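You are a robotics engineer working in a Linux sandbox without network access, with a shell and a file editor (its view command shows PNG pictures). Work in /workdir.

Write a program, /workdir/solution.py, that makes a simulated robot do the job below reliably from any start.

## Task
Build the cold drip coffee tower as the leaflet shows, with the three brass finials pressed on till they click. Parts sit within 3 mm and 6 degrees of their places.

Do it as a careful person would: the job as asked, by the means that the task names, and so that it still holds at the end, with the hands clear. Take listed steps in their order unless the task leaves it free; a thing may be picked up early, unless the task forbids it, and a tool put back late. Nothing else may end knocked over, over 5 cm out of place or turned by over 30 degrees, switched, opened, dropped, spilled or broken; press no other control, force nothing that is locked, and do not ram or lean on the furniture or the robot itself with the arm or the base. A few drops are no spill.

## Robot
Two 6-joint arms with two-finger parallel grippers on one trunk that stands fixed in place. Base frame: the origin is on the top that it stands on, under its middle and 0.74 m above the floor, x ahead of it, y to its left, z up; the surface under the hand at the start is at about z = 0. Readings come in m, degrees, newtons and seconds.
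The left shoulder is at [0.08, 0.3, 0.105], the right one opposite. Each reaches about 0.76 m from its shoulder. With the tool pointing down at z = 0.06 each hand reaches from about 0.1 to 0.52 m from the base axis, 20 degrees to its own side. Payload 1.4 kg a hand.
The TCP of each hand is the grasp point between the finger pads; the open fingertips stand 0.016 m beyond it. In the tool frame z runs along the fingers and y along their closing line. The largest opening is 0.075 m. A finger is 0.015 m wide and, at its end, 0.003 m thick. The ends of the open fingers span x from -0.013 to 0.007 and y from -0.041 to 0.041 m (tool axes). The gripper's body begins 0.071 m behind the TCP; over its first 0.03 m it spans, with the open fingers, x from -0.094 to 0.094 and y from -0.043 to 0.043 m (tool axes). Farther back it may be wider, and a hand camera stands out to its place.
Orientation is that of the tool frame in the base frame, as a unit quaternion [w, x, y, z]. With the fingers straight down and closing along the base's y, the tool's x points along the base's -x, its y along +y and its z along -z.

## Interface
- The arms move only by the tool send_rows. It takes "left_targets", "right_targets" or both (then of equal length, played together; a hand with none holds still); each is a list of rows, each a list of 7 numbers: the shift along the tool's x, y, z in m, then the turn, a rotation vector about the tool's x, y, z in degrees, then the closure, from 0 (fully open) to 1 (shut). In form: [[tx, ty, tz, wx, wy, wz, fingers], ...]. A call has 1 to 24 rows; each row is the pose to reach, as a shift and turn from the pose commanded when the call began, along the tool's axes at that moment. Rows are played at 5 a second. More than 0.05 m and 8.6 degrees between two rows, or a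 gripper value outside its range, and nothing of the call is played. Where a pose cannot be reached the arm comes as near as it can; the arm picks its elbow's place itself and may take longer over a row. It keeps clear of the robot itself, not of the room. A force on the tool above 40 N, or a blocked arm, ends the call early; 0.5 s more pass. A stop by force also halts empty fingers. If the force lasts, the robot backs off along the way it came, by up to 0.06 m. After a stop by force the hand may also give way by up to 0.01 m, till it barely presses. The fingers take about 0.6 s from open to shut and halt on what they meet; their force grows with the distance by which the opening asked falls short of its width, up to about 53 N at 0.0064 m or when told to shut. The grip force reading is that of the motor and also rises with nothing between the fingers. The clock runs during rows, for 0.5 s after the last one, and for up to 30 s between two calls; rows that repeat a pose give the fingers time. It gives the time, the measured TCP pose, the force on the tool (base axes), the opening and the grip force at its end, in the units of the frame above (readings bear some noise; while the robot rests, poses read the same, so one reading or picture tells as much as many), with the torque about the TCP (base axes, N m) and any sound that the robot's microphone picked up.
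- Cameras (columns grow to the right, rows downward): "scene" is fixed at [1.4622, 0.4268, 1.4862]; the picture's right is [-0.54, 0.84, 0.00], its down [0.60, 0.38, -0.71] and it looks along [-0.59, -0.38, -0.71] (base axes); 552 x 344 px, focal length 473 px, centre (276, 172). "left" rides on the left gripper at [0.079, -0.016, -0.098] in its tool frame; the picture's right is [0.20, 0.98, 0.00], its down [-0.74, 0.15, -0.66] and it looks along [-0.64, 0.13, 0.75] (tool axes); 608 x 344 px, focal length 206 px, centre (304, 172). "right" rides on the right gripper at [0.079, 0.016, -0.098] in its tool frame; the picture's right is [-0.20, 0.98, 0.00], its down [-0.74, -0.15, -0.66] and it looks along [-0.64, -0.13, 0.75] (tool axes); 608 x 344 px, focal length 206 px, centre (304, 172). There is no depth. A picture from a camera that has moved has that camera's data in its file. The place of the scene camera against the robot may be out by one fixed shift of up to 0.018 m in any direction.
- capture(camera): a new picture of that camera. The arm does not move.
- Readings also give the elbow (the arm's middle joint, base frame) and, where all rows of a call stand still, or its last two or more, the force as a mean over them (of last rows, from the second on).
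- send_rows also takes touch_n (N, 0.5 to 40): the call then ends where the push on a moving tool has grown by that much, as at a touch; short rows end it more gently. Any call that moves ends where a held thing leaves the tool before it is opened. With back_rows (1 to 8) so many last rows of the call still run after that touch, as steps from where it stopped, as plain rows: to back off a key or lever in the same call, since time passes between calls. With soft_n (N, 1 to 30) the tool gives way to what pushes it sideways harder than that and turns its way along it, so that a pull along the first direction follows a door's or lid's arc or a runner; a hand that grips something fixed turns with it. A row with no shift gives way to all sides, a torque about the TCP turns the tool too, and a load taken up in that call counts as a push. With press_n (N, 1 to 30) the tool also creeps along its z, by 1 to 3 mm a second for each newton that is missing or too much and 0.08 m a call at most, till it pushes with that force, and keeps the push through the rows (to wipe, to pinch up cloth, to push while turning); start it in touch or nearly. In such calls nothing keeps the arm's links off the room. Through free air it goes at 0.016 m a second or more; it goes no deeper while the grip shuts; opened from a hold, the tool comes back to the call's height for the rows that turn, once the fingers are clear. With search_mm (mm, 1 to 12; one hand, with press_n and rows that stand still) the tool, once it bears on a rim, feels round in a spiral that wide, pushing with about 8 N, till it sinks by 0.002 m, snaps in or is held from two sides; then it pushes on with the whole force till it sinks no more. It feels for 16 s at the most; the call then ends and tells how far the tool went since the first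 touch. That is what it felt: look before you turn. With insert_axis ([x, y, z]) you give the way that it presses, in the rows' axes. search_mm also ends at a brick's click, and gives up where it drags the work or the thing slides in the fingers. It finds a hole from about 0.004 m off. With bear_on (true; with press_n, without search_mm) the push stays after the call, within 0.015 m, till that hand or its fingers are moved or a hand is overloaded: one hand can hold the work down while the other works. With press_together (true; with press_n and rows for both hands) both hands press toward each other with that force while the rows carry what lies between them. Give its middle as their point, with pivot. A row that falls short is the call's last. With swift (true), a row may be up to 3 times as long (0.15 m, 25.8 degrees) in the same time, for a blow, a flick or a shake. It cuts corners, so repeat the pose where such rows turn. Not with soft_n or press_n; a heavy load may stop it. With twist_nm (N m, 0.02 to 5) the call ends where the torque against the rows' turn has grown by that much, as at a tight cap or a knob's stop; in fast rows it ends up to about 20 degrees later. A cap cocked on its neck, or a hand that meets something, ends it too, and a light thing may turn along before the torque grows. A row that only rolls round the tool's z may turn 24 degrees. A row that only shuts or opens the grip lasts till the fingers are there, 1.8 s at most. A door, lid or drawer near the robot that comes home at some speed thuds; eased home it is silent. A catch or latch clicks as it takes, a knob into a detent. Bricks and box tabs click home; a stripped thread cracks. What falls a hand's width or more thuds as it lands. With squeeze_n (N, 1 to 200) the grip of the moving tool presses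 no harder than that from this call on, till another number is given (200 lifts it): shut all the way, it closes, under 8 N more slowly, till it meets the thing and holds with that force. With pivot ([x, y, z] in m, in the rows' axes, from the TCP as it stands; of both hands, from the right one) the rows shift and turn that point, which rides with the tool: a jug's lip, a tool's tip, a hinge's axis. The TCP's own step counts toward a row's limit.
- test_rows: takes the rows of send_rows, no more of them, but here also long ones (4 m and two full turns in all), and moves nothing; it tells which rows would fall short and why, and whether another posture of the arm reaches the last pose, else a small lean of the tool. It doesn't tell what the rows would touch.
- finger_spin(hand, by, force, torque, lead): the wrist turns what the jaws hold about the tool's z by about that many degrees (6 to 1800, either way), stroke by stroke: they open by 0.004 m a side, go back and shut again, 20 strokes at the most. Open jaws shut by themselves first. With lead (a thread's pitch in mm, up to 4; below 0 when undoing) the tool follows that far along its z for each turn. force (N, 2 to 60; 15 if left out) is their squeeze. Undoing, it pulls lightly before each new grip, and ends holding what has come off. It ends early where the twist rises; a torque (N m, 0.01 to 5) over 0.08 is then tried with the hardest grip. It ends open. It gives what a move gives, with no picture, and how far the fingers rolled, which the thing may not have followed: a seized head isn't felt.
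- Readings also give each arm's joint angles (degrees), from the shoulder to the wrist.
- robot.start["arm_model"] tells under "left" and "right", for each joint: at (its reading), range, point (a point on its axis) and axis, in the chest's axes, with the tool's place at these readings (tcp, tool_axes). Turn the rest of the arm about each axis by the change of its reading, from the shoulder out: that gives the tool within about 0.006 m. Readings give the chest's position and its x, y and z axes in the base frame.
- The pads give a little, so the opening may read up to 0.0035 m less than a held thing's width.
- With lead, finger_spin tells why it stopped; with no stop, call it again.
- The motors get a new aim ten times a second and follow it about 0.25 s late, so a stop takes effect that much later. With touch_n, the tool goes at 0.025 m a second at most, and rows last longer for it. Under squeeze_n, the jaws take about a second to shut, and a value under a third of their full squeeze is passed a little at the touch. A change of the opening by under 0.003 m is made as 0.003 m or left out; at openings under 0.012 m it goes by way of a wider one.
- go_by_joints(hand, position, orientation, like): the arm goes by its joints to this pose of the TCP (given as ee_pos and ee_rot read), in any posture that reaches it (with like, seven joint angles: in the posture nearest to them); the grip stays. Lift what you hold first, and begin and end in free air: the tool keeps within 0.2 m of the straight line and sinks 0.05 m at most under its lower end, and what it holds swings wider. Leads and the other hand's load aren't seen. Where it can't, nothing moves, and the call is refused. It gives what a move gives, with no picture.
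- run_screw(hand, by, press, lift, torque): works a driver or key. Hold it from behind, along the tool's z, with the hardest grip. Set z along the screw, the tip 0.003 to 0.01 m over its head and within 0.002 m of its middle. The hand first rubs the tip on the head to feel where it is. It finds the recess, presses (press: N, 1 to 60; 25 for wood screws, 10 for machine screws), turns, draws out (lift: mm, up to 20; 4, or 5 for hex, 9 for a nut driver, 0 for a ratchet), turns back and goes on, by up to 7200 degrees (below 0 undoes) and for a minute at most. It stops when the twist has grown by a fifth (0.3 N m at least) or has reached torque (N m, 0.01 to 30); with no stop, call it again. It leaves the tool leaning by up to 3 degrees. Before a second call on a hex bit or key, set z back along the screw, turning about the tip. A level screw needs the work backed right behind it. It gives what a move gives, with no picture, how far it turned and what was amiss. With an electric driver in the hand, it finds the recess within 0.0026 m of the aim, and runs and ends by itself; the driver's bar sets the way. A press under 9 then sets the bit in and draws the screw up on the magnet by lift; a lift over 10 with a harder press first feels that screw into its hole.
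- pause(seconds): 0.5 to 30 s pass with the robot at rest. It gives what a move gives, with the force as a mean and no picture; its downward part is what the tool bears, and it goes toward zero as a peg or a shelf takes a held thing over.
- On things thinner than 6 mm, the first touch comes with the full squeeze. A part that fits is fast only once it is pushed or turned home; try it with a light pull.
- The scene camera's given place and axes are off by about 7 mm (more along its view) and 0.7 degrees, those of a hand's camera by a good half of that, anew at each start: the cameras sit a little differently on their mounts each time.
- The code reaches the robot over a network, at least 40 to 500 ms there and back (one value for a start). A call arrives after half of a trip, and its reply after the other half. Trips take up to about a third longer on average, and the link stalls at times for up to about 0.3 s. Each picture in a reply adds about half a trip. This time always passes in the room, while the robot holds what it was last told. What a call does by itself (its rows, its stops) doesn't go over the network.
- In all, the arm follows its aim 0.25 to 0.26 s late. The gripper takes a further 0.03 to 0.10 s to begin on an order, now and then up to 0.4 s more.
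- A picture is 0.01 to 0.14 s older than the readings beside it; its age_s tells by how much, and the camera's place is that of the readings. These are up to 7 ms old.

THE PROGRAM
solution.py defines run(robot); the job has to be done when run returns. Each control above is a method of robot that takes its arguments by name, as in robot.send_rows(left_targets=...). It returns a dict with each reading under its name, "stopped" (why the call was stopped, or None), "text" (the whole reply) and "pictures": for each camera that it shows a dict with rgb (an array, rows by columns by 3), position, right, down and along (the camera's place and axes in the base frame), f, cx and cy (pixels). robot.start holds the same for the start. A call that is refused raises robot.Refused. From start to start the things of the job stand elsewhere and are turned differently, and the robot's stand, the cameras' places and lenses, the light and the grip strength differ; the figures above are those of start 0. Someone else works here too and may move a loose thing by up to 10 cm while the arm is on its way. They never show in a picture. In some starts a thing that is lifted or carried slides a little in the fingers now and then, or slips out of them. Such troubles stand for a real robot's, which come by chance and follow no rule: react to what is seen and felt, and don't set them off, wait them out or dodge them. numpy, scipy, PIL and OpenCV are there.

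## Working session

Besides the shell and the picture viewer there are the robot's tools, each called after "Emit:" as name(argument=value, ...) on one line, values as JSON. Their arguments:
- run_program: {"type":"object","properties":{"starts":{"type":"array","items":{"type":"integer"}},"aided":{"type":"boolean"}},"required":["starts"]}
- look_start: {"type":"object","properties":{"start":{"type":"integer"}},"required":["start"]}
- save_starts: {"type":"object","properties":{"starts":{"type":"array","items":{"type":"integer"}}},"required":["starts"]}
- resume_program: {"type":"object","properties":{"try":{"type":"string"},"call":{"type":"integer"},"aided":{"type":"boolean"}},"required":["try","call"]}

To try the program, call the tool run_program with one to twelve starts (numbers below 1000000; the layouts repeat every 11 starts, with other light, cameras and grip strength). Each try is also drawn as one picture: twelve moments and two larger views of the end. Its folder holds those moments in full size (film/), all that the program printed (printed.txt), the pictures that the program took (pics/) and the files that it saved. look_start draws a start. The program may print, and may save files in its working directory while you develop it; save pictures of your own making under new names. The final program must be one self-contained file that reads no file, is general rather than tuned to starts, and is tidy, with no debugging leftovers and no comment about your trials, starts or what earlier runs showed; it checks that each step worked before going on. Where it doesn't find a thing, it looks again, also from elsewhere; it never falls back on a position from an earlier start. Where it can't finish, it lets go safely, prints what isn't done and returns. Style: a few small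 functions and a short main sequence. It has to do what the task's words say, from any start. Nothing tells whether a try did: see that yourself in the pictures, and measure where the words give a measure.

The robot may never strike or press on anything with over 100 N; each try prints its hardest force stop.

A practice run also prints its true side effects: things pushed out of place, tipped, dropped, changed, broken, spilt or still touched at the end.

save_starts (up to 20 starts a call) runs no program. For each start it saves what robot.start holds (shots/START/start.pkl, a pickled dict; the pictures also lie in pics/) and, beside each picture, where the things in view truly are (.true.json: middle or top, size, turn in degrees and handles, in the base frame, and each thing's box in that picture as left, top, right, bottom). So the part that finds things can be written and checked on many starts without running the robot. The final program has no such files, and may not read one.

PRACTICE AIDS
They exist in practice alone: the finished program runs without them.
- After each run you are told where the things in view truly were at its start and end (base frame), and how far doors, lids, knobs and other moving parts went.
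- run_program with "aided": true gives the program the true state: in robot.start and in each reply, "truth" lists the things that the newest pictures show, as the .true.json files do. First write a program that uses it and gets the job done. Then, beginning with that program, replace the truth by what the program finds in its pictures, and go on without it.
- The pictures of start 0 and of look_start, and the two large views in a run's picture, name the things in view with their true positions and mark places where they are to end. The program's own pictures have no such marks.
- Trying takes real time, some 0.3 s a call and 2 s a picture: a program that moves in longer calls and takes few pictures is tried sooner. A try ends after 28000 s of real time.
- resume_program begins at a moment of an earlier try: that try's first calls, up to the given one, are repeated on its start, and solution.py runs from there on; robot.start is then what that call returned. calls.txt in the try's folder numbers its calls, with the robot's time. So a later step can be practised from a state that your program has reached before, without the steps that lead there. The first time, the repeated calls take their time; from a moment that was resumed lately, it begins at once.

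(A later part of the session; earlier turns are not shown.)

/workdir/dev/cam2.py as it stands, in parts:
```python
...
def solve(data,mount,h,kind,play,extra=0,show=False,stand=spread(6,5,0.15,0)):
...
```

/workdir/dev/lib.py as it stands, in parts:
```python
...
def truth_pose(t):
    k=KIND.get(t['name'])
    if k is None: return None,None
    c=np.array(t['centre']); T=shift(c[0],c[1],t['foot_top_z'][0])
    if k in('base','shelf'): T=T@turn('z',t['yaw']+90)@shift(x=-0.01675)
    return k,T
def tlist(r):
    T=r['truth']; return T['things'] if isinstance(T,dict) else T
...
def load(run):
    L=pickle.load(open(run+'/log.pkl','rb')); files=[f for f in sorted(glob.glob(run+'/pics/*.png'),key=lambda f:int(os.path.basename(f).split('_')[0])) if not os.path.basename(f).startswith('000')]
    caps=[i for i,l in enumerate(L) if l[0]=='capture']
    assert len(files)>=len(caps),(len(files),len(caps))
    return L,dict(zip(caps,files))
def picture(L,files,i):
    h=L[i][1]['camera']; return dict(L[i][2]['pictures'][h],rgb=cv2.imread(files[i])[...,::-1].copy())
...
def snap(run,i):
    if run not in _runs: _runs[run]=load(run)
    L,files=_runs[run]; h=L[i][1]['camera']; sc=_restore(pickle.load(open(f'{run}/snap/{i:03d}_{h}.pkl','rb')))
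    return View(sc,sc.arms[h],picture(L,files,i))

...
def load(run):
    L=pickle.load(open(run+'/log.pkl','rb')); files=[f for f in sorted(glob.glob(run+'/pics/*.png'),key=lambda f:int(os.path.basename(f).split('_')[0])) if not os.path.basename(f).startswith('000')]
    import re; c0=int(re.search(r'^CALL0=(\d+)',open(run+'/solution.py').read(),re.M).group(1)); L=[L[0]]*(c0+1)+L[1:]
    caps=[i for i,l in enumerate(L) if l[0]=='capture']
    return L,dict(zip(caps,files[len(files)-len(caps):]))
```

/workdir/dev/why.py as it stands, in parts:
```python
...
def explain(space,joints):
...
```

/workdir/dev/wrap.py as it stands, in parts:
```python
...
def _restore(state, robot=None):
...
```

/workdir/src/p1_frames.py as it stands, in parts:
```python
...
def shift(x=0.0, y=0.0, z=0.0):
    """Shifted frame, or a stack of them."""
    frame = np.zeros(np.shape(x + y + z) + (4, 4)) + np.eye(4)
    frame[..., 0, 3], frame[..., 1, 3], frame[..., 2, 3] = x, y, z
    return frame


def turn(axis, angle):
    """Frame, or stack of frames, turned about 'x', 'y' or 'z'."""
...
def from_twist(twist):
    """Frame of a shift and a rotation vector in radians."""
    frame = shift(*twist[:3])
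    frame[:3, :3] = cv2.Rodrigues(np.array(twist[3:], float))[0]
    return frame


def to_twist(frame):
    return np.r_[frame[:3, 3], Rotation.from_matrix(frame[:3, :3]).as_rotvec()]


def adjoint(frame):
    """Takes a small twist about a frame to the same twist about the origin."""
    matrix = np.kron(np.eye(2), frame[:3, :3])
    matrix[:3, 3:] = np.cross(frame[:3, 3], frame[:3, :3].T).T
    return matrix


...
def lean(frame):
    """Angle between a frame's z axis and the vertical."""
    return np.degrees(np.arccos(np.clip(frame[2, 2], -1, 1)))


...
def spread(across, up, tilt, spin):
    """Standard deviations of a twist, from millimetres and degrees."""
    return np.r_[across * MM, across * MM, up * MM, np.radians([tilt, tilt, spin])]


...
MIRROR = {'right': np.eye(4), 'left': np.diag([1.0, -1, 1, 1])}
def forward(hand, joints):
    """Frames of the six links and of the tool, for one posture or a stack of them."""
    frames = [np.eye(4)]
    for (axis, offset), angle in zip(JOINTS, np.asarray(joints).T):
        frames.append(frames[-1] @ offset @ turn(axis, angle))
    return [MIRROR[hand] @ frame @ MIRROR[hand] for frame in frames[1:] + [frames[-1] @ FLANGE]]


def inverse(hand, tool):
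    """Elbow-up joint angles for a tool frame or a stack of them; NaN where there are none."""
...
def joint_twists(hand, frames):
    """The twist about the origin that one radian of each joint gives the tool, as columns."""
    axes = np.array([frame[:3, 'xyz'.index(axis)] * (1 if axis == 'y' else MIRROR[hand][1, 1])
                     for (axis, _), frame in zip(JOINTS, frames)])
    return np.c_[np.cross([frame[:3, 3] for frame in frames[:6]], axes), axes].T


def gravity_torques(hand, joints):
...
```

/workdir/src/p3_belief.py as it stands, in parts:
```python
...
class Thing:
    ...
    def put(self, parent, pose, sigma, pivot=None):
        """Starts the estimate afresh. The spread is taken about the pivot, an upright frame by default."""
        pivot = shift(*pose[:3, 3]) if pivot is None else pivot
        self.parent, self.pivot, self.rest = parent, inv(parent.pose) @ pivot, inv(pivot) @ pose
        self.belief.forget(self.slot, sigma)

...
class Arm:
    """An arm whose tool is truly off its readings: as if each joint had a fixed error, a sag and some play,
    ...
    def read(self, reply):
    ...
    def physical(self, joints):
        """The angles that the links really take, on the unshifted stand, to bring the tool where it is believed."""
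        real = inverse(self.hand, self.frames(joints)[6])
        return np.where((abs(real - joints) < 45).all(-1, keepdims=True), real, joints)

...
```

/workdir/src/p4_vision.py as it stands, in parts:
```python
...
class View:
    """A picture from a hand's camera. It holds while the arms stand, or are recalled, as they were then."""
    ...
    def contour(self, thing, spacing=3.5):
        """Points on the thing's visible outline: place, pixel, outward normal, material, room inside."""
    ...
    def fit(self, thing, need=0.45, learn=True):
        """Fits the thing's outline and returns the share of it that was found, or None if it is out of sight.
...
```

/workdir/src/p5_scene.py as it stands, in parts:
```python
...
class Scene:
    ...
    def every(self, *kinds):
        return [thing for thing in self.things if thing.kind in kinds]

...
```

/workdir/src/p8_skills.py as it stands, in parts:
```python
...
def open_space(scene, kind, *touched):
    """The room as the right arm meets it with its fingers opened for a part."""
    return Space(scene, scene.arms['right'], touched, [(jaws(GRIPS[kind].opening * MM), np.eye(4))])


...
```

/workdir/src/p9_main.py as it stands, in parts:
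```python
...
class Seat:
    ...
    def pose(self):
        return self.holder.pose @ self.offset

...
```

View /workdir/v/b.png

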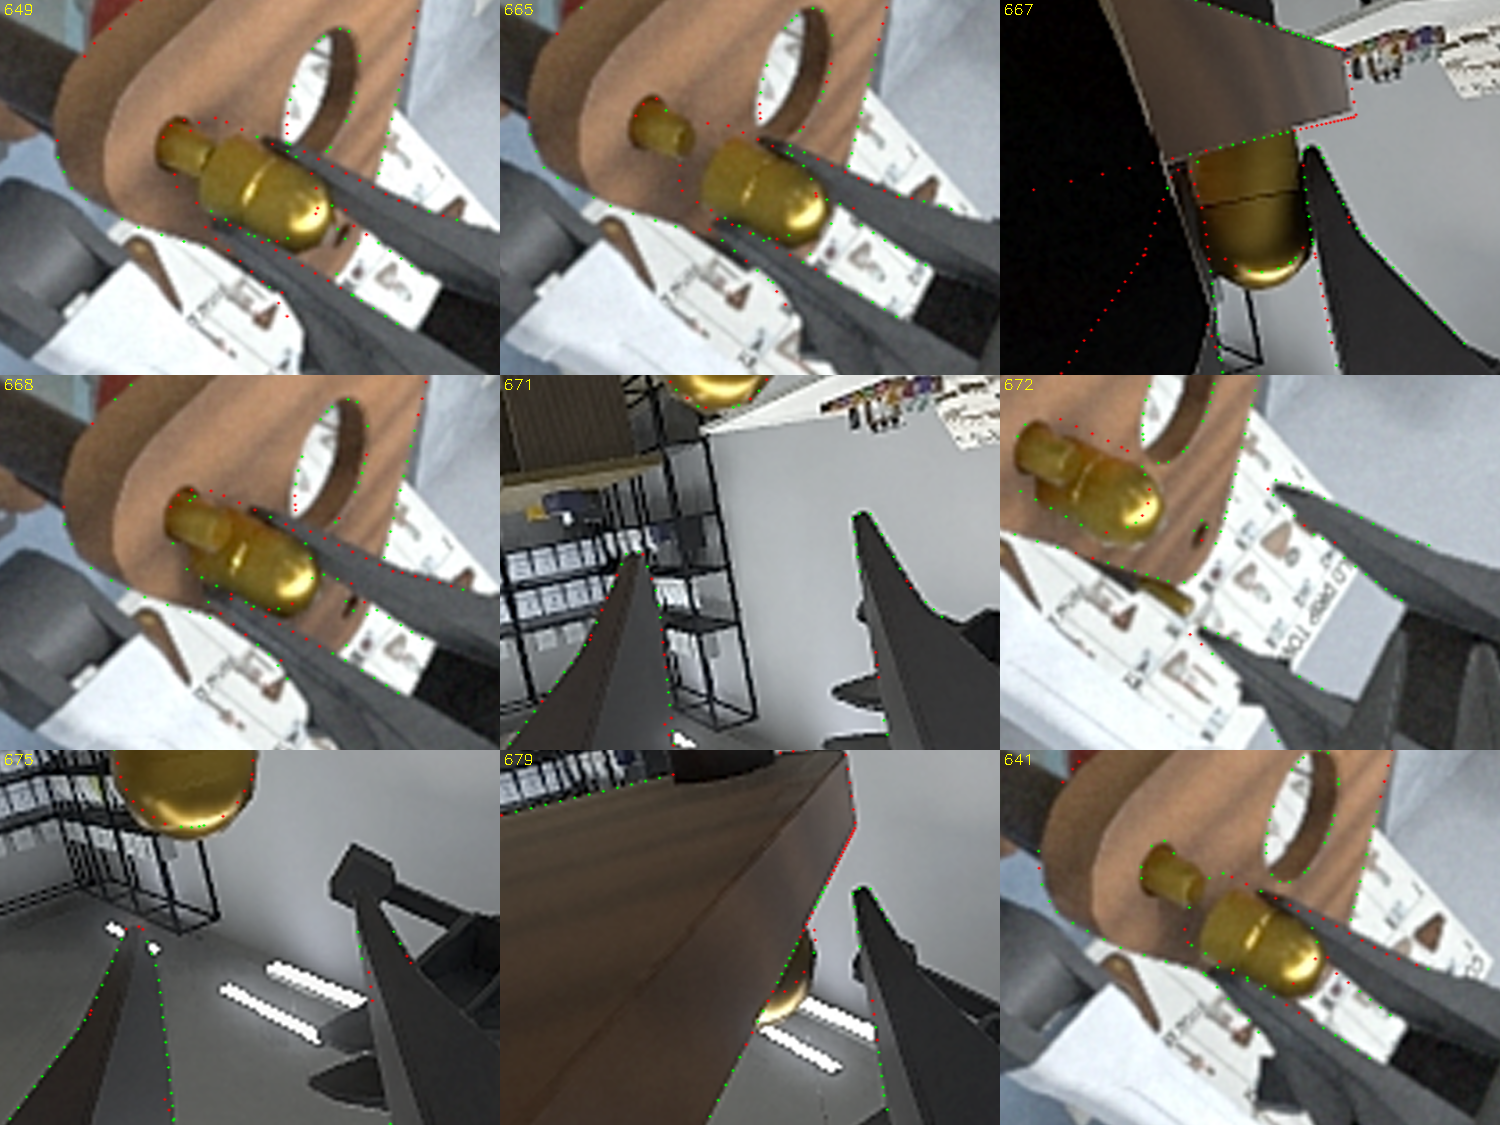

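View /workdir/v/a.png

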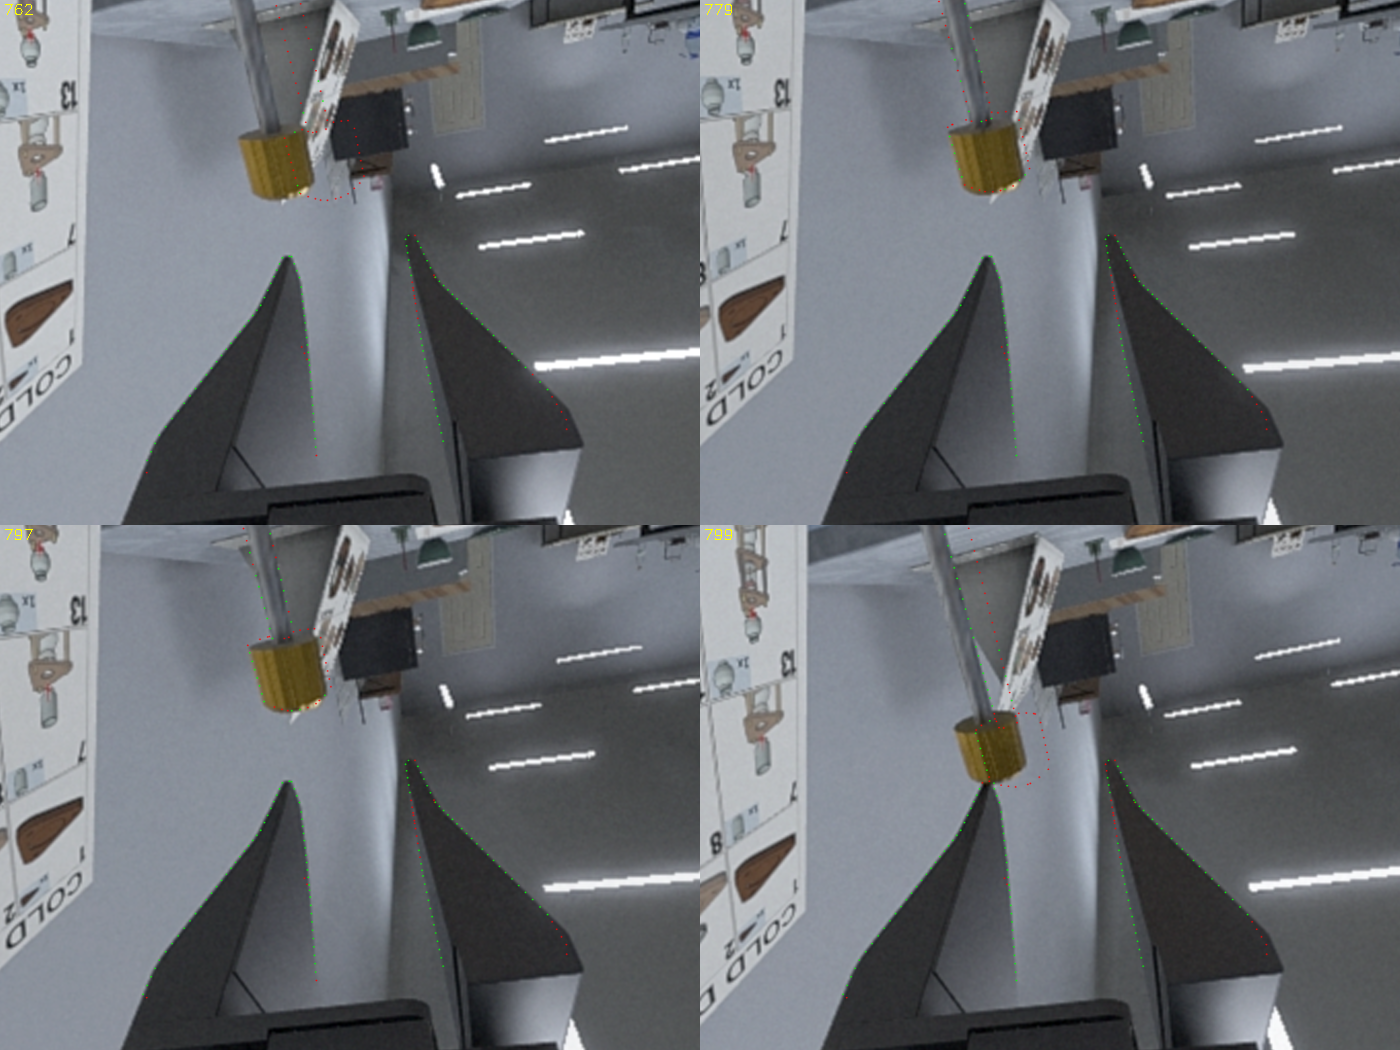

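```bash
cd /workdir; export OMP_NUM_THREADS=1 OPENBLAS_NUM_THREADS=1; cat > /tmp/d.py <<'E'
exec(open('/workdir/dev/why.py').read())
run='runs/024_start23'
for i in (762,779,797,799):
    v=snap(run,i); sc=v.scene; a=sc.arms['right']; n,=sc.every('needle'); L=_runs[run][0]
    r=L[i-1][2]
    print(i,a.joints,'lag',(a.command-a.joints).round(1),r['right_ft_force'],r['right_ft_torque'],explain(open_space(sc,'needle',n),a.true_joints))
    print('   true-read',(a.true_joints-a.joints).round(1),'phys-read',(a.physical(a.true_joints)-a.joints).round(1),'stand',(sc.belief.mean[a.stand]*1000).round(1),'tool',a.pose[:3,3],r['right_ee_pos'],'needle',n.pose[:3,3],'leaflet',sc.every('leaflet')[0].pose[:3,3])
for i in range(798,813):
    r=L[i][2]
    if 'right_ee_pos' in r: print(i,L[i][0],r['right_joint angles'],r['right_ft_force'],r['right_ft_torque'],r['right_opening'])
E
python3 /tmp/d.py; ls runs/024_start23/film | tr '\n' ' '; cat dev/mont.py
```

```text
762 [-85.6 -22.5 147.5 -31.7  97.1   0.3] lag [ 0.3  0.1 -0.3  0.2  0.7 -0.2] [-0.2, -0.7, 1.5] [-0.01, 0.0, 0.0] headroom:28 L1-leaflet:58 L3-leaflet:59 L0-leaflet:60
   true-read [ 0.8 -0.1  0.7  7.4  0.2  0.8] phys-read [8.8 3.7 0.2 5.4 7.9 2.7] stand [28.5 -1.1  1.5 16.3  8.7  0. ] tool [ 0.1077 -0.6826  0.1539] [0.0698, -0.6907, 0.2002] needle [ 0.1065 -0.6877  0.0042] leaflet [-0.0124 -0.6133  0.    ]
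779 [-85.3 -22.9 147.3 -30.8  98.2   0.9] lag [ 0.3  0.   0.1 -0.5  0.5 -0.5] [-0.6, -1.7, 0.8] [0.0, -0.01, 0.03] headroom:28 L3-leaflet:58 L1-leaflet:59 L0-leaflet:60
   true-read [ 0.9 -0.   0.7  7.4  0.3  0.7] phys-read [8.8 3.8 0.2 5.4 8.  2.7] stand [28.6 -1.   1.5 16.5  8.2  0. ] tool [ 0.1064 -0.6811  0.1537] [0.0688, -0.6892, 0.2009] needle [ 0.1049 -0.686   0.0042] leaflet [-0.0124 -0.6133  0.    ]
797 [-85.7 -22.6 147.1 -31.6  97.9   0.5] lag [-0.   0.2  0.   0.   0.  -0.1] [-0.6, -0.6, -2.0] [-0.05, -0.04, 0.05] headroom:28 L3-leaflet:57 L1-leaflet:58 L0-leaflet:60
   true-read [ 0.9 -0.1  0.8  7.4  0.4  0.6] phys-read [8.8 3.6 0.3 5.5 8.1 2.5] stand [28.3 -0.7  1.9 17.3  9.5  0. ] tool [ 0.1043 -0.683   0.1563] [0.0667, -0.691, 0.2038] needle [ 0.1028 -0.6876  0.0042] leaflet [-0.0124 -0.6137  0.    ]
799 [-85.5 -19.7 150.8 -38.1  97.2   2.3] lag [ 0.   0.6 -0.1 -0.4 -0.   0.4] [-1.1, -0.6, 1.3] [0.09, -0.01, 0.02] headroom:24 L4-rack:48 L4-table:50 L2-stand:52
   true-read [ 0.6 -0.1  0.9  7.5  0.9 -1. ] phys-read [8.5 3.7 0.3 5.6 8.6 0.9] stand [28.1 -0.5  2.1 17.4 10.1  0. ] tool [ 0.1043 -0.6822  0.1336] [0.0714, -0.692, 0.1819] needle [ 0.1022 -0.6876  0.0042] leaflet [-0.0123 -0.614   0.    ]
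798 send_rows [-85.5, -19.7, 0.0, 150.8, -38.1, 97.2, 2.3] [-1.1, -0.6, 1.3] [0.09, -0.01, 0.02] 0.0376
800 send_rows [-89.5, -13.1, 0.0, 150.2, -44.3, 94.5, 2.8] [0.7, 0.4, -0.2] [0.06, -0.02, -0.01] 0.0376
801 send_rows [-89.5, -14.0, 0.0, 150.2, -43.4, 95.0, 2.2] [0.3, -1.3, -1.2] [-0.04, -0.02, 0.03] 0.0376
802 send_rows [-89.5, -13.4, 0.0, 150.5, -44.0, 94.6, 2.1] [-0.4, 0.2, 1.6] [0.0, -0.01, 0.0] 0.0376
803 send_rows [-89.4, -13.5, 0.0, 150.4, -43.7, 94.5, 2.0] [-0.6, 0.4, 0.2] [-0.06, -0.05, -0.08] 0.0187
804 send_rows [-89.6, -17.8, 0.0, 146.0, -27.6, 93.8, 1.7] [-0.6, -0.1, -2.5] [-0.06, 0.02, -0.01] 0.0187
805 send_rows [-89.6, -20.6, 0.0, 141.2, -13.1, 93.3, 1.6] [-0.7, 0.0, -2.2] [-0.17, 0.05, 0.03] 0.0187
806 send_rows [-89.6, -20.6, 0.0, 141.2, -13.1, 93.3, 1.6] [0.0, -0.6, -2.9] [-0.14, 0.07, 0.01] 0.0187
807 send_rows [21.2, -20.5, 0.0, 63.8, 22.3, 131.8, -2.2] [-0.8, 0.6, 2.8] [-0.06, 0.08, -0.01] 0.0187
808 send_rows [70.8, -13.2, 0.0, 39.5, 82.4, 161.1, 23.9] [0.7, 0.5, 4.3] [0.12, -0.06, 0.0] 0.0187
809 send_rows [70.7, -13.7, 0.0, 39.9, 85.1, 161.0, 21.7] [-1.8, -0.1, 1.5] [-0.11, 0.02, -0.02] 0.0187
810 send_rows [70.7, -13.7, 0.0, 39.9, 85.1, 161.0, 21.7] [-1.1, 0.1, 1.9] [-0.08, 0.05, -0.04] 0.0187
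00_0s.png 01_35s.png 02_121s.png 03_177s.png 04_250s.png 05_347s.png 06_539s.png 07_742s.png 08_919s.png 09_1074s.png 10_1328s.png 11_1412s.png import cv2, numpy as np, sys
def mont(ims,cols=2,scale=1.0,out='/workdir/v/a.png',labels=None):
    ims=[cv2.imread(i) if isinstance(i,str) else np.ascontiguousarray(i[...,::-1]) for i in ims]
    ims=[cv2.resize(i,None,fx=scale,fy=scale,interpolation=cv2.INTER_CUBIC if scale>=1 else cv2.INTER_AREA) for i in ims]
    H=max(i.shape[0] for i in ims); W=max(i.shape[1] for i in ims)
    rows=(len(ims)+cols-1)//cols
    M=np.zeros((rows*H,cols*W,3),np.uint8)
    for k,i in enumerate(ims):
        if labels: cv2.putText(i,str(labels[k]),(3,14),0,0.5,(0,255,255),1)
        M[k//cols*H:k//cols*H+i.shape[0],k%cols*W:k%cols*W+i.shape[1]]=i
    cv2.imwrite(out,M)
if __name__=='__main__':
    import os
    mont(sys.argv[3:],int(sys.argv[1]),float(sys.argv[2]),labels=[os.path.basename(f) for f in sys.argv[3:]])
```

```bash
cd /workdir; ls -t dev | tr '\n' ' '; echo; cat dev/rep.py; grep -h -A3 'choose' runs/024_start23/say.txt | grep -A1 choose | grep -v '^--' | cut -c1-120 | paste - - | awk '{$1="";$2="";$3="";print}' | cut -c1-200
```

```text
why.py dry.py rep.py sur2.py wrap.py go.py s2.py slide.py bias.py ctr.py bench.py bl.py st.py err2.py err.py lk2.py lk.py sur.py lf3.py lf2.py lf.py c3.py c2.py shapefit.py cv.py lib.py c1.py r2.py reach.py f1.py ed.py cam2.py cam.py rect.py s4.py s3.py lag.py lids.py sv.py t9.py t8.py t7.py t6.py s1.py t5.py fake.py mk.sh t4.py t3.py t2.py t1.py a14.py a13.py a12.py a11.py e6.py e5.py e4.py a10.py a9.py a8.py a7.py a6.py vis0.py a4.py a5.py e3.py a3.py a2.py a1.py e2.py mont.py e1.py base0.py kin.py 
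"""replays the looks from 'lifted' to the last 'near' with the present code: python3 dev/rep.py runs,.. kinds,.. [patch files]"""
exec(open('/workdir/dev/lib.py').read())
import re
def say(*a): pass
HOVER=spread(2.5,3.5,2.5,1.5); SLIDE=0
def case(a):
    run,name,c0,tags,patch=a
    if patch: exec(open(patch).read(),globals())
    L,files=load(run); step=[s for s in STEPS if s.name==name][0]
    sc=_restore(pickle.load(open(f'{run}/snap/{c0:03d}_right.pkl','rb'))); R=sc.arms['right']; part=R.load
    holder=[t for t in sc.things if t.built==step.on][0]; seat=Seat(holder,step); at=[c0-1]
    def look(scene,arm):
        while True:
            at[0]+=1; n,kw,r=L[at[0]]
            if n=='capture': assert kw['camera']==arm.hand; return View(scene,arm,picture(L,files,at[0]))
            for e in sc.arms.values(): e.read(r)
    globals()['look']=look
    def advance():
        while L[at[0]+1][0]!='capture':
            at[0]+=1
            for e in sc.arms.values(): e.read(L[at[0]][2])
    observe(sc,R,[part]); shs=[]
    for c,tag in tags:
        advance()
        if tag=='hover': part.loosen(HOVER); sc.belief.mean[part.slot]+=SLIDE
        inspect(sc,part,seat,tag)
    tr=[truth_pose(t) for i in (c-1,c) for t in tlist(L[i][2])]
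    def near(t):
        c=[P for k,P in tr if k==t.kind and norm(P[:3,3]-t.pose[:3,3])<0.025]
        return c[0] if c else None
    P,H=near(part),near(holder)
    if P is None or H is None: return None
    if holder.kind in SYMMETRY: H=min(H@spins(holder.kind),key=lambda h:norm(h[:3,:3]-holder.pose[:3,:3]))
    true=(P[:3,3]-(H@seat.offset)[:3,3])*1000
    mid=carry(part.pose,np.array([[0,0,part.shape.middle[2]]]))[0]-[0,0,part.shape.middle[2]] if part.kind!='shelf' else part.pose[:3,3]
    h=np.degrees(np.arctan2(R.pose[1,2],R.pose[0,2]))
    return part.kind,turn('z',-h)[:3,:3]@((mid-seat.pose[:3,3])*1000-true),run[5:],c
if __name__=='__main__':
  import multiprocessing as mp
  for patch in sys.argv[3:] or ['']:
    cases=[]
    for run in sorted(r for a in sys.argv[1].split(',') for r in glob.glob('runs/'+a+'*')):
        if not os.path.exists(run+'/log.pkl') or run.endswith('022_start27'): continue
        for blk in open(run+'/say.txt').read().split('STEP ')[1:]:
            name=blk.split('\n')[0]
            if not any(k in name for k in sys.argv[2].split(',')): continue
            seq=[(int(c),t) for c,t in re.findall(r'\[(\d+) \d+s \d+r\] (lifted|hover2|hover|near|down) ',blk)]; t=[s[1] for s in seq]
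            if 'down' in t and t.count('lifted')==1: cases.append((run,name,seq[0][0],seq[1:t.index('down')],patch if patch!='-' else ''))
    out=collections.defaultdict(list); t0=time.time()
    with mp.Pool(2) as p:
        for r in p.imap(case,cases):
            if r: out[r[0]].append(r[1])
    print('==',patch,round(time.time()-t0),'s')
    for k,v in out.items():
        E=np.array(v); h=norm(E[:,:2],axis=1); print(f'{k:16s}',len(E),'mean',E.mean(0).round(1),'sd',E.std(0).round(1),'level rms %.2f max %.1f'%(np.sqrt((h**2).mean()),h.max()))
   choose drip dish [10. 1.1991 1.1961] [ 0.4298 -0.1725 0. ] 0 [52 129s 182r] pick [0.71] [ 1.1 1.6 32.1 12.9 -1.5 -0.8]
   choose carafe [20. 1.197 1.1995] [ 0.3068 -0.1042 0. ] 0 [77 166s 206r] pick [0.78] [ 2.1 0.3 31.9 2. -7.3 -6.4]
   choose funnel [20. 1.1992 1.1977] [ 0.2089 -0.0964 0. ] 0 [117 217s 242r] pick [0.92] [ 2.3 -0.5 34.8 0.9 1.1 -8. ]
   choose pale post [25. 0.7864 1.1094] [ 0.2534 -0.6268 0.008 ] 0 [143 259s 269r] pick [0.96 0.88] [ 8.2 6.2 85.3 -16.9 7.3 -8.5]
   choose pale post [25. 0.8314 1.1155] [ 0.1483 -0.6333 0.0081] 1 [176 311s 305r] pick [1. 0.97] [-28.1 -1.2 84.9 15.4 87.3 18.9]
   choose pale post [90. 0.2363 -0.2648] [ 0.2602 -0.5807 0.031 ] 90 [195 345s 331r] pick [0.57] [ -9.6 -7.7 42. 111.1 94.9 54.9]
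   choose pale post [25. 0.9792 1.1155] [ 0.1365 -0.6297 0.0074] 1 [222 389s 365r] pick [0.96] [ 1.1 -0.3 81.7 -0.2 16.7 -33.6]
   choose pale post [25. 0.9733 1.0922] [ 0.1951 -0.6233 0.0062] 1 [251 438s 398r] pick [0.95 0.78] [-10.5 6.1 85.4 8.3 9.8 -29.4]
   choose shelf [25. 1.0974 1.1333] [ 0.1865 -0.4725 0. ] 0 [285 494s 436r] pick [0.67] [ 1.1 -3.6 34.7 14.6 12. 5.9]
   choose coffee cylinder [35. 1.1945 1.1784] [0.439 0.0022 0. ] 0 [316 546s 467r] pick [0.77] [ 2.1 -6.3 44. -11.4 -3.4 -10.6]
   choose filter [36. 1.1897 1.1624] [0.3389 0.0037 0. ] 0 [342 588s 492r] pick [0.78] [ 3.9 -6.8 32.1 -5.9 -9.5 -1.8]
   choose spreader [35. 1.1957 1.1812] [0.1935 0.0132 0. ] 0 [377 639s 526r] pick [0.94] [ 1.8 -2.9 30.3 -4. -2.9 -6.7]
   choose dark post [42. 1.0311 1.0695] [ 0.2497 -0.6666 0.0201] 1 [410 690s 558r] pick [0.72 0.58] [-10.6 -6. 88.5 -1.4 10.4 30.2]
   choose dark post [35. 1.0196 0.8911] [ 0.2027 -0.6703 0.0201] 1 [440 744s 590r] pick [0.96 0.98] [-4.3 -5.5 84.2 -5.9 -1.8 36.6]
   choose dark post [42. 1.0372 0.9109] [ 0.1531 -0.6806 0.0195] 1 [474 797s 623r] pick [0.98 1. ] [-5.6 -8.3 88.1 6.6 -4.6 29. ]
   choose shelf [43. 0.7886 1.0697] [ 0.4213 -0.5135 0. ] 0 [512 858s 663r] pick [0.69] [-1.3 -0.8 35. 2. 13.6 -0.8]
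   choose finial [55. 1.0505 0.9162] [ 0.2607 -0.7047 0.0222] 1 [541 910s 696r] pick [0.82 0.94] [-6.8 -9. 45. 1.7 6.3 28.5]
   choose finial [55. 1.0512 0.9392] [ 0.2108 -0.7171 0.0213] 0 [600 990s 770r] pick [0.89 0.92] [-1.6 -6.5 43.7 -7.5 8.8 17.5]
   choose finial [48. 0.7034 0.7399] [ 0.1617 -0.7285 0.0212] 1 [652 1070s 840r] pick [1. 1.] [-2.1 -5.4 43. -2.7 -0.9 19.6]
   choose globe [54. 1.1791 1.101 ] [0.3972 0.1068 0. ] 0 [696 1140s 907r] pick [0.53] [ 13.2 0.9 33.3 -0.1 -1.9 -17.3]
   choose lid [50. 1.197 0.913] [0.1958 0.1302 0. ] 0 [734 1193s 947r] pick [0.88] [ 2.5 -0.2 26.9 -6.7 -2.1 -9.3]
   choose needle [80. 1.1894 0.4783] [ 0.1065 -0.6877 0.0042] 2 [762 1241s 979r] pick [0.24 0. ] [-0.2 -1.8 34.4 0.4 5.6 5.2]
   choose needle [80. 1.1879 0.4809] [ 0.1049 -0.686 0.0042] 2 [779 1275s 996r] pick [0.42 0. ] [ 11. -3.6 33. -10.5 -39.2 -7. ]
   choose needle [80. 1.1888 0.4766] [ 0.1028 -0.6876 0.0042] 2 [797 1309s 1014r] pick [0.43 0. ] [ 9.5 -2.3 35.2 -0.5 -36.5 -7.7]
```

```bash
cd /workdir; export OMP_NUM_THREADS=1 OPENBLAS_NUM_THREADS=1; python3 - <<'E'
exec(open('/workdir/dev/lib.py').read())
L,files=load('runs/024_start23'); print(tlist(L[143][2])[:2]); print(L[143][2]['text'][:600]); print({k:v for k,v in L[142][2].items() if k not in('text','truth')})
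E
cat > dev/meas.py <<'E'
"""camera poses measured against the true places of things -> /tmp/meas/RUN.pkl"""
exec(open('/workdir/dev/lib.py').read())
def one(run):
    L,files=load(run); out=[]; last={}
    for i in sorted(files):
        h=L[i][1]['camera']
        if h=='scene' or not os.path.exists(f'{run}/snap/{i:03d}_{h}.pkl'): continue
        sc=_restore(pickle.load(open(f'{run}/snap/{i:03d}_{h}.pkl','rb'))); arm=sc.arms[h]
        if h in last and abs(last[h]-arm.joints).max()<6: continue
        if sum(t.known for t in sc.things)<5:
            s0=_restore(pickle.load(open(glob.glob(f'{run}/snap/step00_*.pkl')[0],'rb')))
            for k,a in s0.arms.items(): a.read(sc.arms[k].reply)
            sc=s0; arm=sc.arms[h]
        v=View(sc,arm,picture(L,files,i)); b=sc.belief; pairs=[]
        T=[truth_pose(t) for t in tlist(L[i][2])]
        for t in sc.things:
            if t.known and t is not sc.arms['right'].load and lean(t.pose)<5:
                c=[P for k,P in T if k==t.kind and norm(P[:3,3]-t.pose[:3,3])<0.022]
                if len(c)==1: pairs.append((t,c[0]))
        if len(pairs)<2: continue
        cam=arm.camera.pose; w=np.array([norm(t.middle-cam[:3,3])**-3 for t,P in pairs])
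        G=shift(*np.average([P[:3,3]-t.pose[:3,3] for t,P in pairs],0,w)); poses={t:t.pose for t in sc.things if t.known}
        b.cov[:]=0
        for t,P in poses.items(): t.put(b,P,np.zeros(6))
        for t,P in pairs: t.put(b,inv(G)@P,spread(0.5,0.4,0.5*('post' in t.kind or t.kind=='needle')+0.1,0.4))
        sig=spread(6,6,1.5,1.5); arm.camera.put(b,cam,sig); n=0
        pairs.sort(key=lambda p:-len(v.contour(p[0])[0])); cov0=b.cov.copy(); mean0=b.mean.copy()
        sh=[v.fit(t,need=0.6) or 0 for t,P in pairs[:8]]
        if sum(s>=0.6 for s in sh)<2 or sum(s>=0.6 for s in sh)<0.6*sum(s>0 for s in sh): continue
        s=arm.camera.slot; info=inv(b.cov[s,s])-np.diag(sig**-2.); eta=inv(b.cov[s,s])@b.mean[s]
        out.append(dict(i=i,hand=h,joints=arm.joints,cmd=arm.command,way=arm.way,cam0=G@cam,info=info,eta=eta,cam=G@arm.camera.pose,load=getattr(sc.arms[h].load,'kind',None),sh=sh,opening=arm.opening)); last[h]=arm.joints
    start={h:np.array(L[0][2][h+'_joint angles'])[[0,1,3,4,5,6]] for h in MIRROR}
    pickle.dump((start,out),open('/tmp/meas/'+run[5:]+'.pkl','wb')); return run,len(out),sum(o['hand']=='right' for o in out)
if __name__=='__main__':
    import multiprocessing as mp; os.makedirs('/tmp/meas',exist_ok=True)
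    with mp.Pool(2) as p:
        for r in p.imap(one,sorted(r for a in sys.argv[1:] for r in glob.glob('runs/'+a+'*'))): print(r,flush=True)
E
time python3 dev/meas.py 024 022
```

```text
[{'name': 'tower base', 'centre': [0.264, -0.247, 0.012], 'size': [0.173, 0.157, 0.024], 'yaw': 60.0, 'tilt': 0, 'foot_top_z': [0.0, 0.024]}, {'name': 'drip dish', 'centre': [0.279, -0.255, 0.027], 'size': [0.081, 0.081, 0.016], 'yaw': 85.0, 'tilt': 0, 'foot_top_z': [0.019, 0.035]}]
taken
{'stopped': None, 'time_s': 258.8, 'left_ee_pos': [0.2584, 0.3686, 0.4162], 'left_ee_rot': [0.498, -0.159, 0.849, 0.078], 'left_ft_force': [0.1, 0.3, 0.0], 'left_ft_torque': [0.02, -0.02, 0.01], 'left_opening': 0.0121, 'left_grip_force': 0.0, 'left_joint angles': [-19.3, -24.1, 0.0, 63.8, 79.8, 90.1, 1.8], 'left_elbow': [-0.023, 0.271, 0.346], 'right_ee_pos': [0.2269, -0.6531, 0.2266], 'right_ee_rot': [0.244, 0.037, 0.966, -0.077], 'right_ft_force': [-2.1, 4.5, -4.2], 'right_ft_torque': [-0.08, -0.01, 0.04], 'right_opening': 0.0381, 'right_grip_force': 0.2, 'right_joint angles': [-68.6, 16.5, 0.0, 63.1, 79.8, 68.1, -60.2], 'right_elbow': [0.095, -0.3878, 0.3578], "right joints allow a turn about the tool's z of": [190.0, -50.0], 'chest position': [0.0, -0.0001, 0.105], 'chest axes': [[1.0, 0.0, 0.0], [0.0, 1.0, 0.0], [0.0, 0.0, 1.0]], 'pictures': {}}
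('runs/022_start22', 94, 68)
('runs/022_start23', 97, 77)
('runs/022_start25', 99, 73)multiprocessing.pool.RemoteTraceback: 
"""
Traceback (most recent call last):
  File "/workdir/dev/meas.py", line 11, in one
    s0=_restore(pickle.load(open(glob.glob(f'{run}/snap/step00_*.pkl')[0],'rb')))
                                 ~~~~~~~~~~~~~~~~~~~~~~~~~~~~~~~~~~~~~^^^
IndexError: list index out of range
"""

The above exception was the direct cause of the following exception:

Traceback (most recent call last):
  File "/workdir/dev/meas.py", line 37, in <module>
    for r in p.imap(one,sorted(r for a in sys.argv[1:] for r in glob.glob('runs/'+a+'*'))): print(r,flush=True)
             ~~~~~~^^^^^^^^^^^^^^^^^^^^^^^^^^^^^^^^^^^^^^^^^^^^^^^^^^^^^^^^^^^^^^^^^^^^^^^
IndexError: list index out of range

real	0m46.404s
user	1m28.002s
sys	0m3.096s
```

```bash
cd /workdir; export OMP_NUM_THREADS=1 OPENBLAS_NUM_THREADS=1; time python3 dev/meas.py 024 022_start27 022_start28 022_start29 022_start30 2>&1 | tr '\n' ' '
cat > dev/kreg.py <<'E'
"""regression of arm error models on the measured camera poses"""
exec(open('/workdir/dev/lib.py').read())
from scipy.optimize import least_squares
D={f[10:-4]:pickle.load(open(f,'rb')) for f in sorted(glob.glob('/tmp/meas/*.pkl'))}
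def terms(hand,q):
    load=gravity_torques(hand,q); return np.hstack([np.diag(t) for t in (np.ones(6),load,np.tanh(load/0.1))])
def tool(model,hand,q,p):
    e,S=p[:18],shift(0.005,0,-0.002)@turn('y',-0.6)@from_twist(p[18:24])
    if model=='old': qq=q+Arm.OFFSET+terms(hand,q)@e; F=[S@f for f in forward(hand,qq)]; return F
    if model=='exact':
        qm=inverse(hand,S@forward(hand,q)[6]); qm=np.where(np.isnan(qm),q,qm); return forward(hand,qm+Arm.OFFSET+terms(hand,qm)@e)
SIG=np.r_[Arm.FIXED,spread(20,12,0.6,0)+1e-7,spread(3.5,3.5,0.4,0.4)]
def fit(model,run,hand,play=Arm.PLAY):
    start,out=D[run]; obs=[o for o in out if o['hand']==hand]; M=MIRROR[hand]@Arm.MOUNT@np.diag([MIRROR[hand][1,1],1,1,1]); p=np.zeros(30)
    def pred(p,q):
        F=tool(model,hand,q,p); return F[6]@M@from_twist(p[24:30]),F
    def tw(C,o):
        A=shift(*o['cam0'][:3,3]); return to_twist(inv(A)@C@inv(o['cam0'])@A)
    use=np.ones(len(obs))
    for it in range(4):
        H=np.diag(SIG**-2.); g=-p/SIG**2; R=[]
        f0=lambda p:(tool(model,hand,start[hand],p)[6]-forward(hand,start[hand])[6])[:3,3]
        J=np.array([(f0(p+np.eye(30)[k]*1e-4)-f0(p))/1e-4 for k in range(30)]).T; H+=J.T@J/0.002**2; g-=J.T@f0(p)/0.002**2
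        for n,o in enumerate(obs):
            C,F=pred(p,o['joints']); x=tw(C,o)
            if it<2: o['J']=np.array([(tw(pred(p+np.eye(30)[k]*1e-4,o['joints'])[0],o)-x)/1e-4 for k in range(30)]).T
            J=o['J']; K=np.radians(adjoint(shift(*-o['cam0'][:3,3]))@joint_twists(hand,F))
            I=o['info']+np.diag(spread(100,100,20,20)**-2.); z=np.linalg.solve(I,o['eta']); V=inv(I)*2+K@np.diag(play**2)@K.T; W=inv(V); r=z-x; chi=r@W@r
            w=1/(1+chi/12)*1.3 if it else 1; H+=w*J.T@W@J; g+=w*J.T@W@r
            R.append((chi,np.diag(play**2)@K.T@W@r,o,r,np.diag(play**2)@K.T@W@K@np.diag(play**2)))
        p=p+np.linalg.solve(H,g)
    return p,R
def job(a):
    p,R=fit(*a); return a,p,R
if __name__=='__main__':
    import multiprocessing as mp
    res={}
    with mp.Pool(2) as P:
        for a,p,R in P.imap(job,[(m,r,'right') for r in D for m in sys.argv[1:]]):
            chi=np.array([r[0] for r in R]); res[a]=p,R
            print(a[0],a[1],'chi mean %.1f med %.1f 90%% %.1f'%(np.minimum(chi,40).mean(),np.median(chi),np.percentile(chi,90)),'off',p[:6].round(1),'sag',p[7:12].round(1),'bl',p[13:18].round(1),'S',(p[18:23]*1000).round())
    pickle.dump(res,open('/tmp/kreg.pkl','wb'))
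E
time python3 dev/kreg.py old exact
```

```text
('runs/022_start27', 33, 26) ('runs/022_start28', 38, 30) ('runs/022_start29', 42, 31) ('runs/022_start30', 62, 48) ('runs/024_start13', 99, 72) ('runs/024_start23', 110, 88) ('runs/024_start25', 99, 74) ('runs/024_start26', 98, 74) ('runs/024_start27', 95, 71) ('runs/024_start28', 107, 82) ('runs/024_start29', 107, 78) ('runs/024_start30', 102, 78) 
real	2m24.131s
user	4m17.551s
sys	0m9.793s
/workdir/dev/kreg.py:21: RuntimeWarning: divide by zero encountered in power
  H=np.diag(SIG**-2.); g=-p/SIG**2; R=[]
/workdir/dev/kreg.py:21: RuntimeWarning: invalid value encountered in divide
  H=np.diag(SIG**-2.); g=-p/SIG**2; R=[]
/workdir/dev/kreg.py:21: RuntimeWarning: divide by zero encountered in power
  H=np.diag(SIG**-2.); g=-p/SIG**2; R=[]
/workdir/dev/kreg.py:21: RuntimeWarning: invalid value encountered in divide
  H=np.diag(SIG**-2.); g=-p/SIG**2; R=[]
numpy/linalg/_linalg.py:2431: RuntimeWarning: invalid value encountered in det
  r = _umath_linalg.det(a, signature=signature)
multiprocessing.pool.RemoteTraceback: 
"""
Traceback (most recent call last):
  File "/workdir/dev/kreg.py", line 34, in job
    p,R=fit(*a); return a,p,R
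        ~~~^^^^
  File "/workdir/dev/kreg.py", line 25, in fit
    C,F=pred(p,o['joints']); x=tw(C,o)
                               ~~^^^^^
  File "/workdir/dev/kreg.py", line 18, in tw
    A=shift(*o['cam0'][:3,3]); return to_twist(inv(A)@C@inv(o['cam0'])@A)
                                      ~~~~~~~~^^^^^^^^^^^^^^^^^^^^^^^^^^^
  File "/workdir/src/p1_frames.py", line 57, in to_twist
    return np.r_[frame[:3, 3], Rotation.from_matrix(frame[:3, :3]).as_rotvec()]
                               ~~~~~~~~~~~~~~~~~~~~^^^^^^^^^^^^^^^
  File "scipy/spatial/transform/_rotation.pyx", line 1159, in scipy.spatial.transform._rotation.Rotation.from_matrix
numpy.linalg.LinAlgError: SVD did not converge
"""

The above exception was the direct cause of the following exception:

Traceback (most recent call last):
  File "/workdir/dev/kreg.py", line 39, in <module>
    for a,p,R in P.imap(job,[(m,r,'right') for r in D for m in sys.argv[1:]]):
                 ~~~~~~^^^^^^^^^^^^^^^^^^^^^^^^^^^^^^^^^^^^^^^^^^^^^^^^^^^^^^
numpy.linalg.LinAlgError: SVD did not converge

real	0m1.645s
user	0m2.351s
sys	0m0.060s
```

```bash
cd /workdir; export OMP_NUM_THREADS=1 OPENBLAS_NUM_THREADS=1; sed -i 's/^SIG=np.r_\[Arm.FIXED,/SIG=np.r_[Arm.FIXED+1e-5,/' dev/kreg.py; time python3 dev/kreg.py old exact
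```

```text
old 022_start22 chi mean 3.0 med 1.4 90% 8.0 off [ 0.1 -0.6 -0.4  1.4  0.   0.6] sag [ 0.   0.1  0.3 -0.2  0. ] bl [ 0.1 -0.  -0.   0.1  0. ] S [13. -1. -5. -2.  5.]
exact 022_start22 chi mean 3.0 med 1.4 90% 8.3 off [ 0.1 -0.6 -0.3  1.4  0.1  0.7] sag [ 0.   0.1  0.3 -0.2  0. ] bl [ 0.1 -0.  -0.   0.   0. ] S [14. -2. -5. -2.  2.]
old 022_start23 chi mean 3.9 med 2.3 90% 7.6 off [ 0.6 -0.4 -1.3  4.8  0.2  0.6] sag [0.  0.2 0.2 0.3 0. ] bl [ 0.1 -0.  -0.   0.2  0.1] S [24. -0. -0. 17. 10.]
exact 022_start23 chi mean 4.2 med 2.5 90% 6.7 off [ 0.8 -0.7 -0.6  4.5  0.5  0.4] sag [0.1 0.2 0.4 0.8 0. ] bl [ 0.2 -0.  -0.   0.   0. ] S [28. -2. -0. 16. -0.]
old 022_start25 chi mean 2.1 med 1.5 90% 4.3 off [ 0.2  0.4 -0.9 -5.5  0.4  3.2] sag [ 0.   0.   0.1 -0.2 -0. ] bl [ 0.2 -0.   0.   0.1 -0. ] S [-16.  -2.   0.   1.  -9.]
exact 022_start25 chi mean 2.2 med 1.4 90% 5.0 off [ 0.2  0.3 -0.8 -5.6  0.4  3.2] sag [ 0.1  0.1  0.1 -0.  -0. ] bl [ 0.2 -0.   0.   0.  -0. ] S [-15.  -2.   1.   0. -10.]
old 022_start27 chi mean 3.5 med 3.1 90% 5.8 off [ 0.1  0.3 -0.6  0.6  0.7  3.2] sag [ 0.   0.1  0.7  0.2 -0. ] bl [ 0.4 -0.  -0.  -0.1 -0.1] S [11. -1.  1.  6. -7.]
exact 022_start27 chi mean 3.5 med 3.0 90% 5.6 off [ 0.1  0.2 -0.5  0.5  0.8  3.1] sag [ 0.1  0.1  0.7  0.3 -0. ] bl [ 0.3 -0.  -0.  -0.  -0.1] S [12.  0.  2.  7. -9.]
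old 022_start28 chi mean 3.2 med 1.7 90% 5.5 off [-0.5  0.2 -0.6 -0.3 -1.   3. ] sag [ 0.   0.  -0.2  0.3 -0. ] bl [ 0. -0.  0.  0. -0.] S [ 5. -1. -3.  2.  0.]
exact 022_start28 chi mean 3.2 med 1.7 90% 5.5 off [-0.5  0.3 -0.6 -0.3 -1.   3. ] sag [ 0.   0.  -0.2  0.3 -0. ] bl [ 0. -0.  0.  0. -0.] S [ 5. -2. -4.  2. -1.]
old 022_start29 chi mean 2.0 med 1.2 90% 5.1 off [ 0.2  0.6 -0.2 -1.2  1.2  0.2] sag [ 0.   0.   0.   0.2 -0. ] bl [ 0.1 -0.   0.   0.1 -0. ] S [  4.   2.  -5.  -4. -19.]
exact 022_start29 chi mean 2.0 med 1.2 90% 4.9 off [ 0.2  0.6 -0.2 -1.2  1.2  0.2] sag [ 0.  -0.   0.   0.1 -0. ] bl [ 0.1 -0.   0.   0.1 -0. ] S [  4.   2.  -5.  -4. -19.]
old 022_start30 chi mean 4.1 med 1.7 90% 11.0 off [-0.2 -0.1 -0.1 -1.2 -0.6  1.2] sag [ 0.   0.   0.4 -0.  -0. ] bl [-0.  -0.   0.  -0.1 -0. ] S [ 4. -1. -3. -4. -0.]
exact 022_start30 chi mean 4.1 med 1.7 90% 10.9 off [-0.2 -0.1 -0.  -1.2 -0.6  1.2] sag [ 0.   0.   0.4 -0.  -0. ] bl [-0.  -0.   0.  -0.1 -0. ] S [ 4. -1. -3. -4. -1.]
old 024_start13 chi mean 3.4 med 1.7 90% 9.1 off [ 0.1  0.7 -0.9 -2.5  0.2 -1.5] sag [ 0.   0.1  0.1  0.1 -0. ] bl [ 0.3 -0.  -0.   0.1 -0.1] S [ -2.   1.  -2.   1. -14.]
exact 024_start13 chi mean 3.4 med 1.6 90% 8.7 off [ 0.1  0.8 -0.7 -2.5  0.2 -1.5] sag [ 0.   0.   0.1  0.1 -0. ] bl [ 0.3 -0.  -0.   0.1 -0.1] S [ -2.   1.  -2.   1. -14.]
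old 024_start23 chi mean 3.8 med 2.2 90% 6.6 off [ 0.6 -0.6 -0.6  4.6  0.2  0.4] sag [0.  0.1 0.1 0.3 0. ] bl [ 0.2 -0.   0.   0.1  0.2] S [25.  1. -2. 18.  9.]
exact 024_start23 chi mean 4.0 med 1.8 90% 8.9 off [ 0.7 -0.8 -0.1  4.4  0.4  0.3] sag [0.1 0.1 0.3 0.6 0. ] bl [ 0.2 -0.  -0.  -0.1  0. ] S [29. -1. -2. 15. -3.]
old 024_start25 chi mean 2.9 med 1.6 90% 7.4 off [ 0.2 -0.  -0.5 -5.7  0.4  3.3] sag [ 0.1  0.   0.3 -0.3 -0. ] bl [ 0.4 -0.   0.   0.1 -0.1] S [-16.  -3.   3.   0.  -7.]
exact 024_start25 chi mean 2.9 med 1.7 90% 7.5 off [ 0.2 -0.1 -0.3 -5.7  0.4  3.3] sag [ 0.1  0.   0.3 -0.1 -0. ] bl [ 0.3 -0.   0.   0.  -0. ] S [-15.  -3.   3.  -0.  -8.]
old 024_start26 chi mean 3.4 med 2.1 90% 8.4 off [-0.4  0.3 -0.4 -0.1 -0.2  1. ] sag [ 0.   0.1  0.3  0.4 -0. ] bl [ 0.2 -0.   0.   0.2 -0. ] S [ 10.   0.  -5.  -3. -14.]
exact 024_start26 chi mean 3.4 med 2.1 90% 8.4 off [-0.4  0.3 -0.4 -0.1 -0.2  1.1] sag [ 0.   0.1  0.3  0.5 -0. ] bl [ 0.2 -0.   0.   0.1 -0. ] S [ 10.   0.  -5.  -3. -15.]
old 024_start27 chi mean 5.8 med 3.6 90% 12.9 off [-0.   0.7 -0.7  1.2  0.8  3.1] sag [ 0.   0.  -0.1 -0.2  0. ] bl [ 0.2 -0.   0.1 -0.   0. ] S [11.  0. -5.  8. -7.]
exact 024_start27 chi mean 5.7 med 3.5 90% 13.0 off [ 0.   0.7 -0.6  1.2  0.8  3.1] sag [ 0.   0.  -0.1 -0.3 -0. ] bl [ 0.2 -0.   0.  -0.  -0. ] S [12.  0. -5.  7. -9.]
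old 024_start28 chi mean 3.4 med 1.7 90% 8.1 off [-0.4 -0.5 -0.2 -0.9 -1.   3.1] sag [ 0.1  0.   0.3  0.3 -0. ] bl [ 0.2 -0.   0.   0.  -0. ] S [ 5. -2. -2.  1. -1.]
exact 024_start28 chi mean 3.4 med 1.7 90% 8.0 off [-0.4 -0.5 -0.2 -0.8 -0.9  3.1] sag [ 0.1  0.   0.3  0.3 -0. ] bl [ 0.2 -0.   0.   0.  -0. ] S [ 5. -2. -2.  1. -1.]
old 024_start29 chi mean 2.6 med 1.7 90% 6.6 off [ 0.3  0.5  0.1 -1.8  1.2  0.2] sag [ 0.   0.   0.4  0.6 -0. ] bl [ 0.2  0.   0.   0.1 -0. ] S [  3.   2.  -3.  -0. -20.]
exact 024_start29 chi mean 2.7 med 1.7 90% 6.6 off [ 0.3  0.5  0.1 -1.8  1.2  0.2] sag [0.  0.  0.4 0.6 0. ] bl [0.2 0.  0.  0.  0. ] S [  3.   2.  -3.  -0. -20.]
old 024_start30 chi mean 3.6 med 1.9 90% 7.4 off [-0.3 -0.3 -0.2 -1.1 -0.7  1.1] sag [0.  0.  0.4 0.3 0. ] bl [ 0.2 -0.  -0.  -0.1  0. ] S [ 4. -1. -3. -4.  1.]
exact 024_start30 chi mean 3.6 med 2.0 90% 7.4 off [-0.3 -0.3 -0.2 -1.1 -0.7  1.2] sag [0.  0.  0.4 0.3 0. ] bl [ 0.2 -0.  -0.  -0.1  0. ] S [ 4. -1. -3. -4. -0.]
real	0m25.579s
user	0m47.982s
sys	0m0.104s
```

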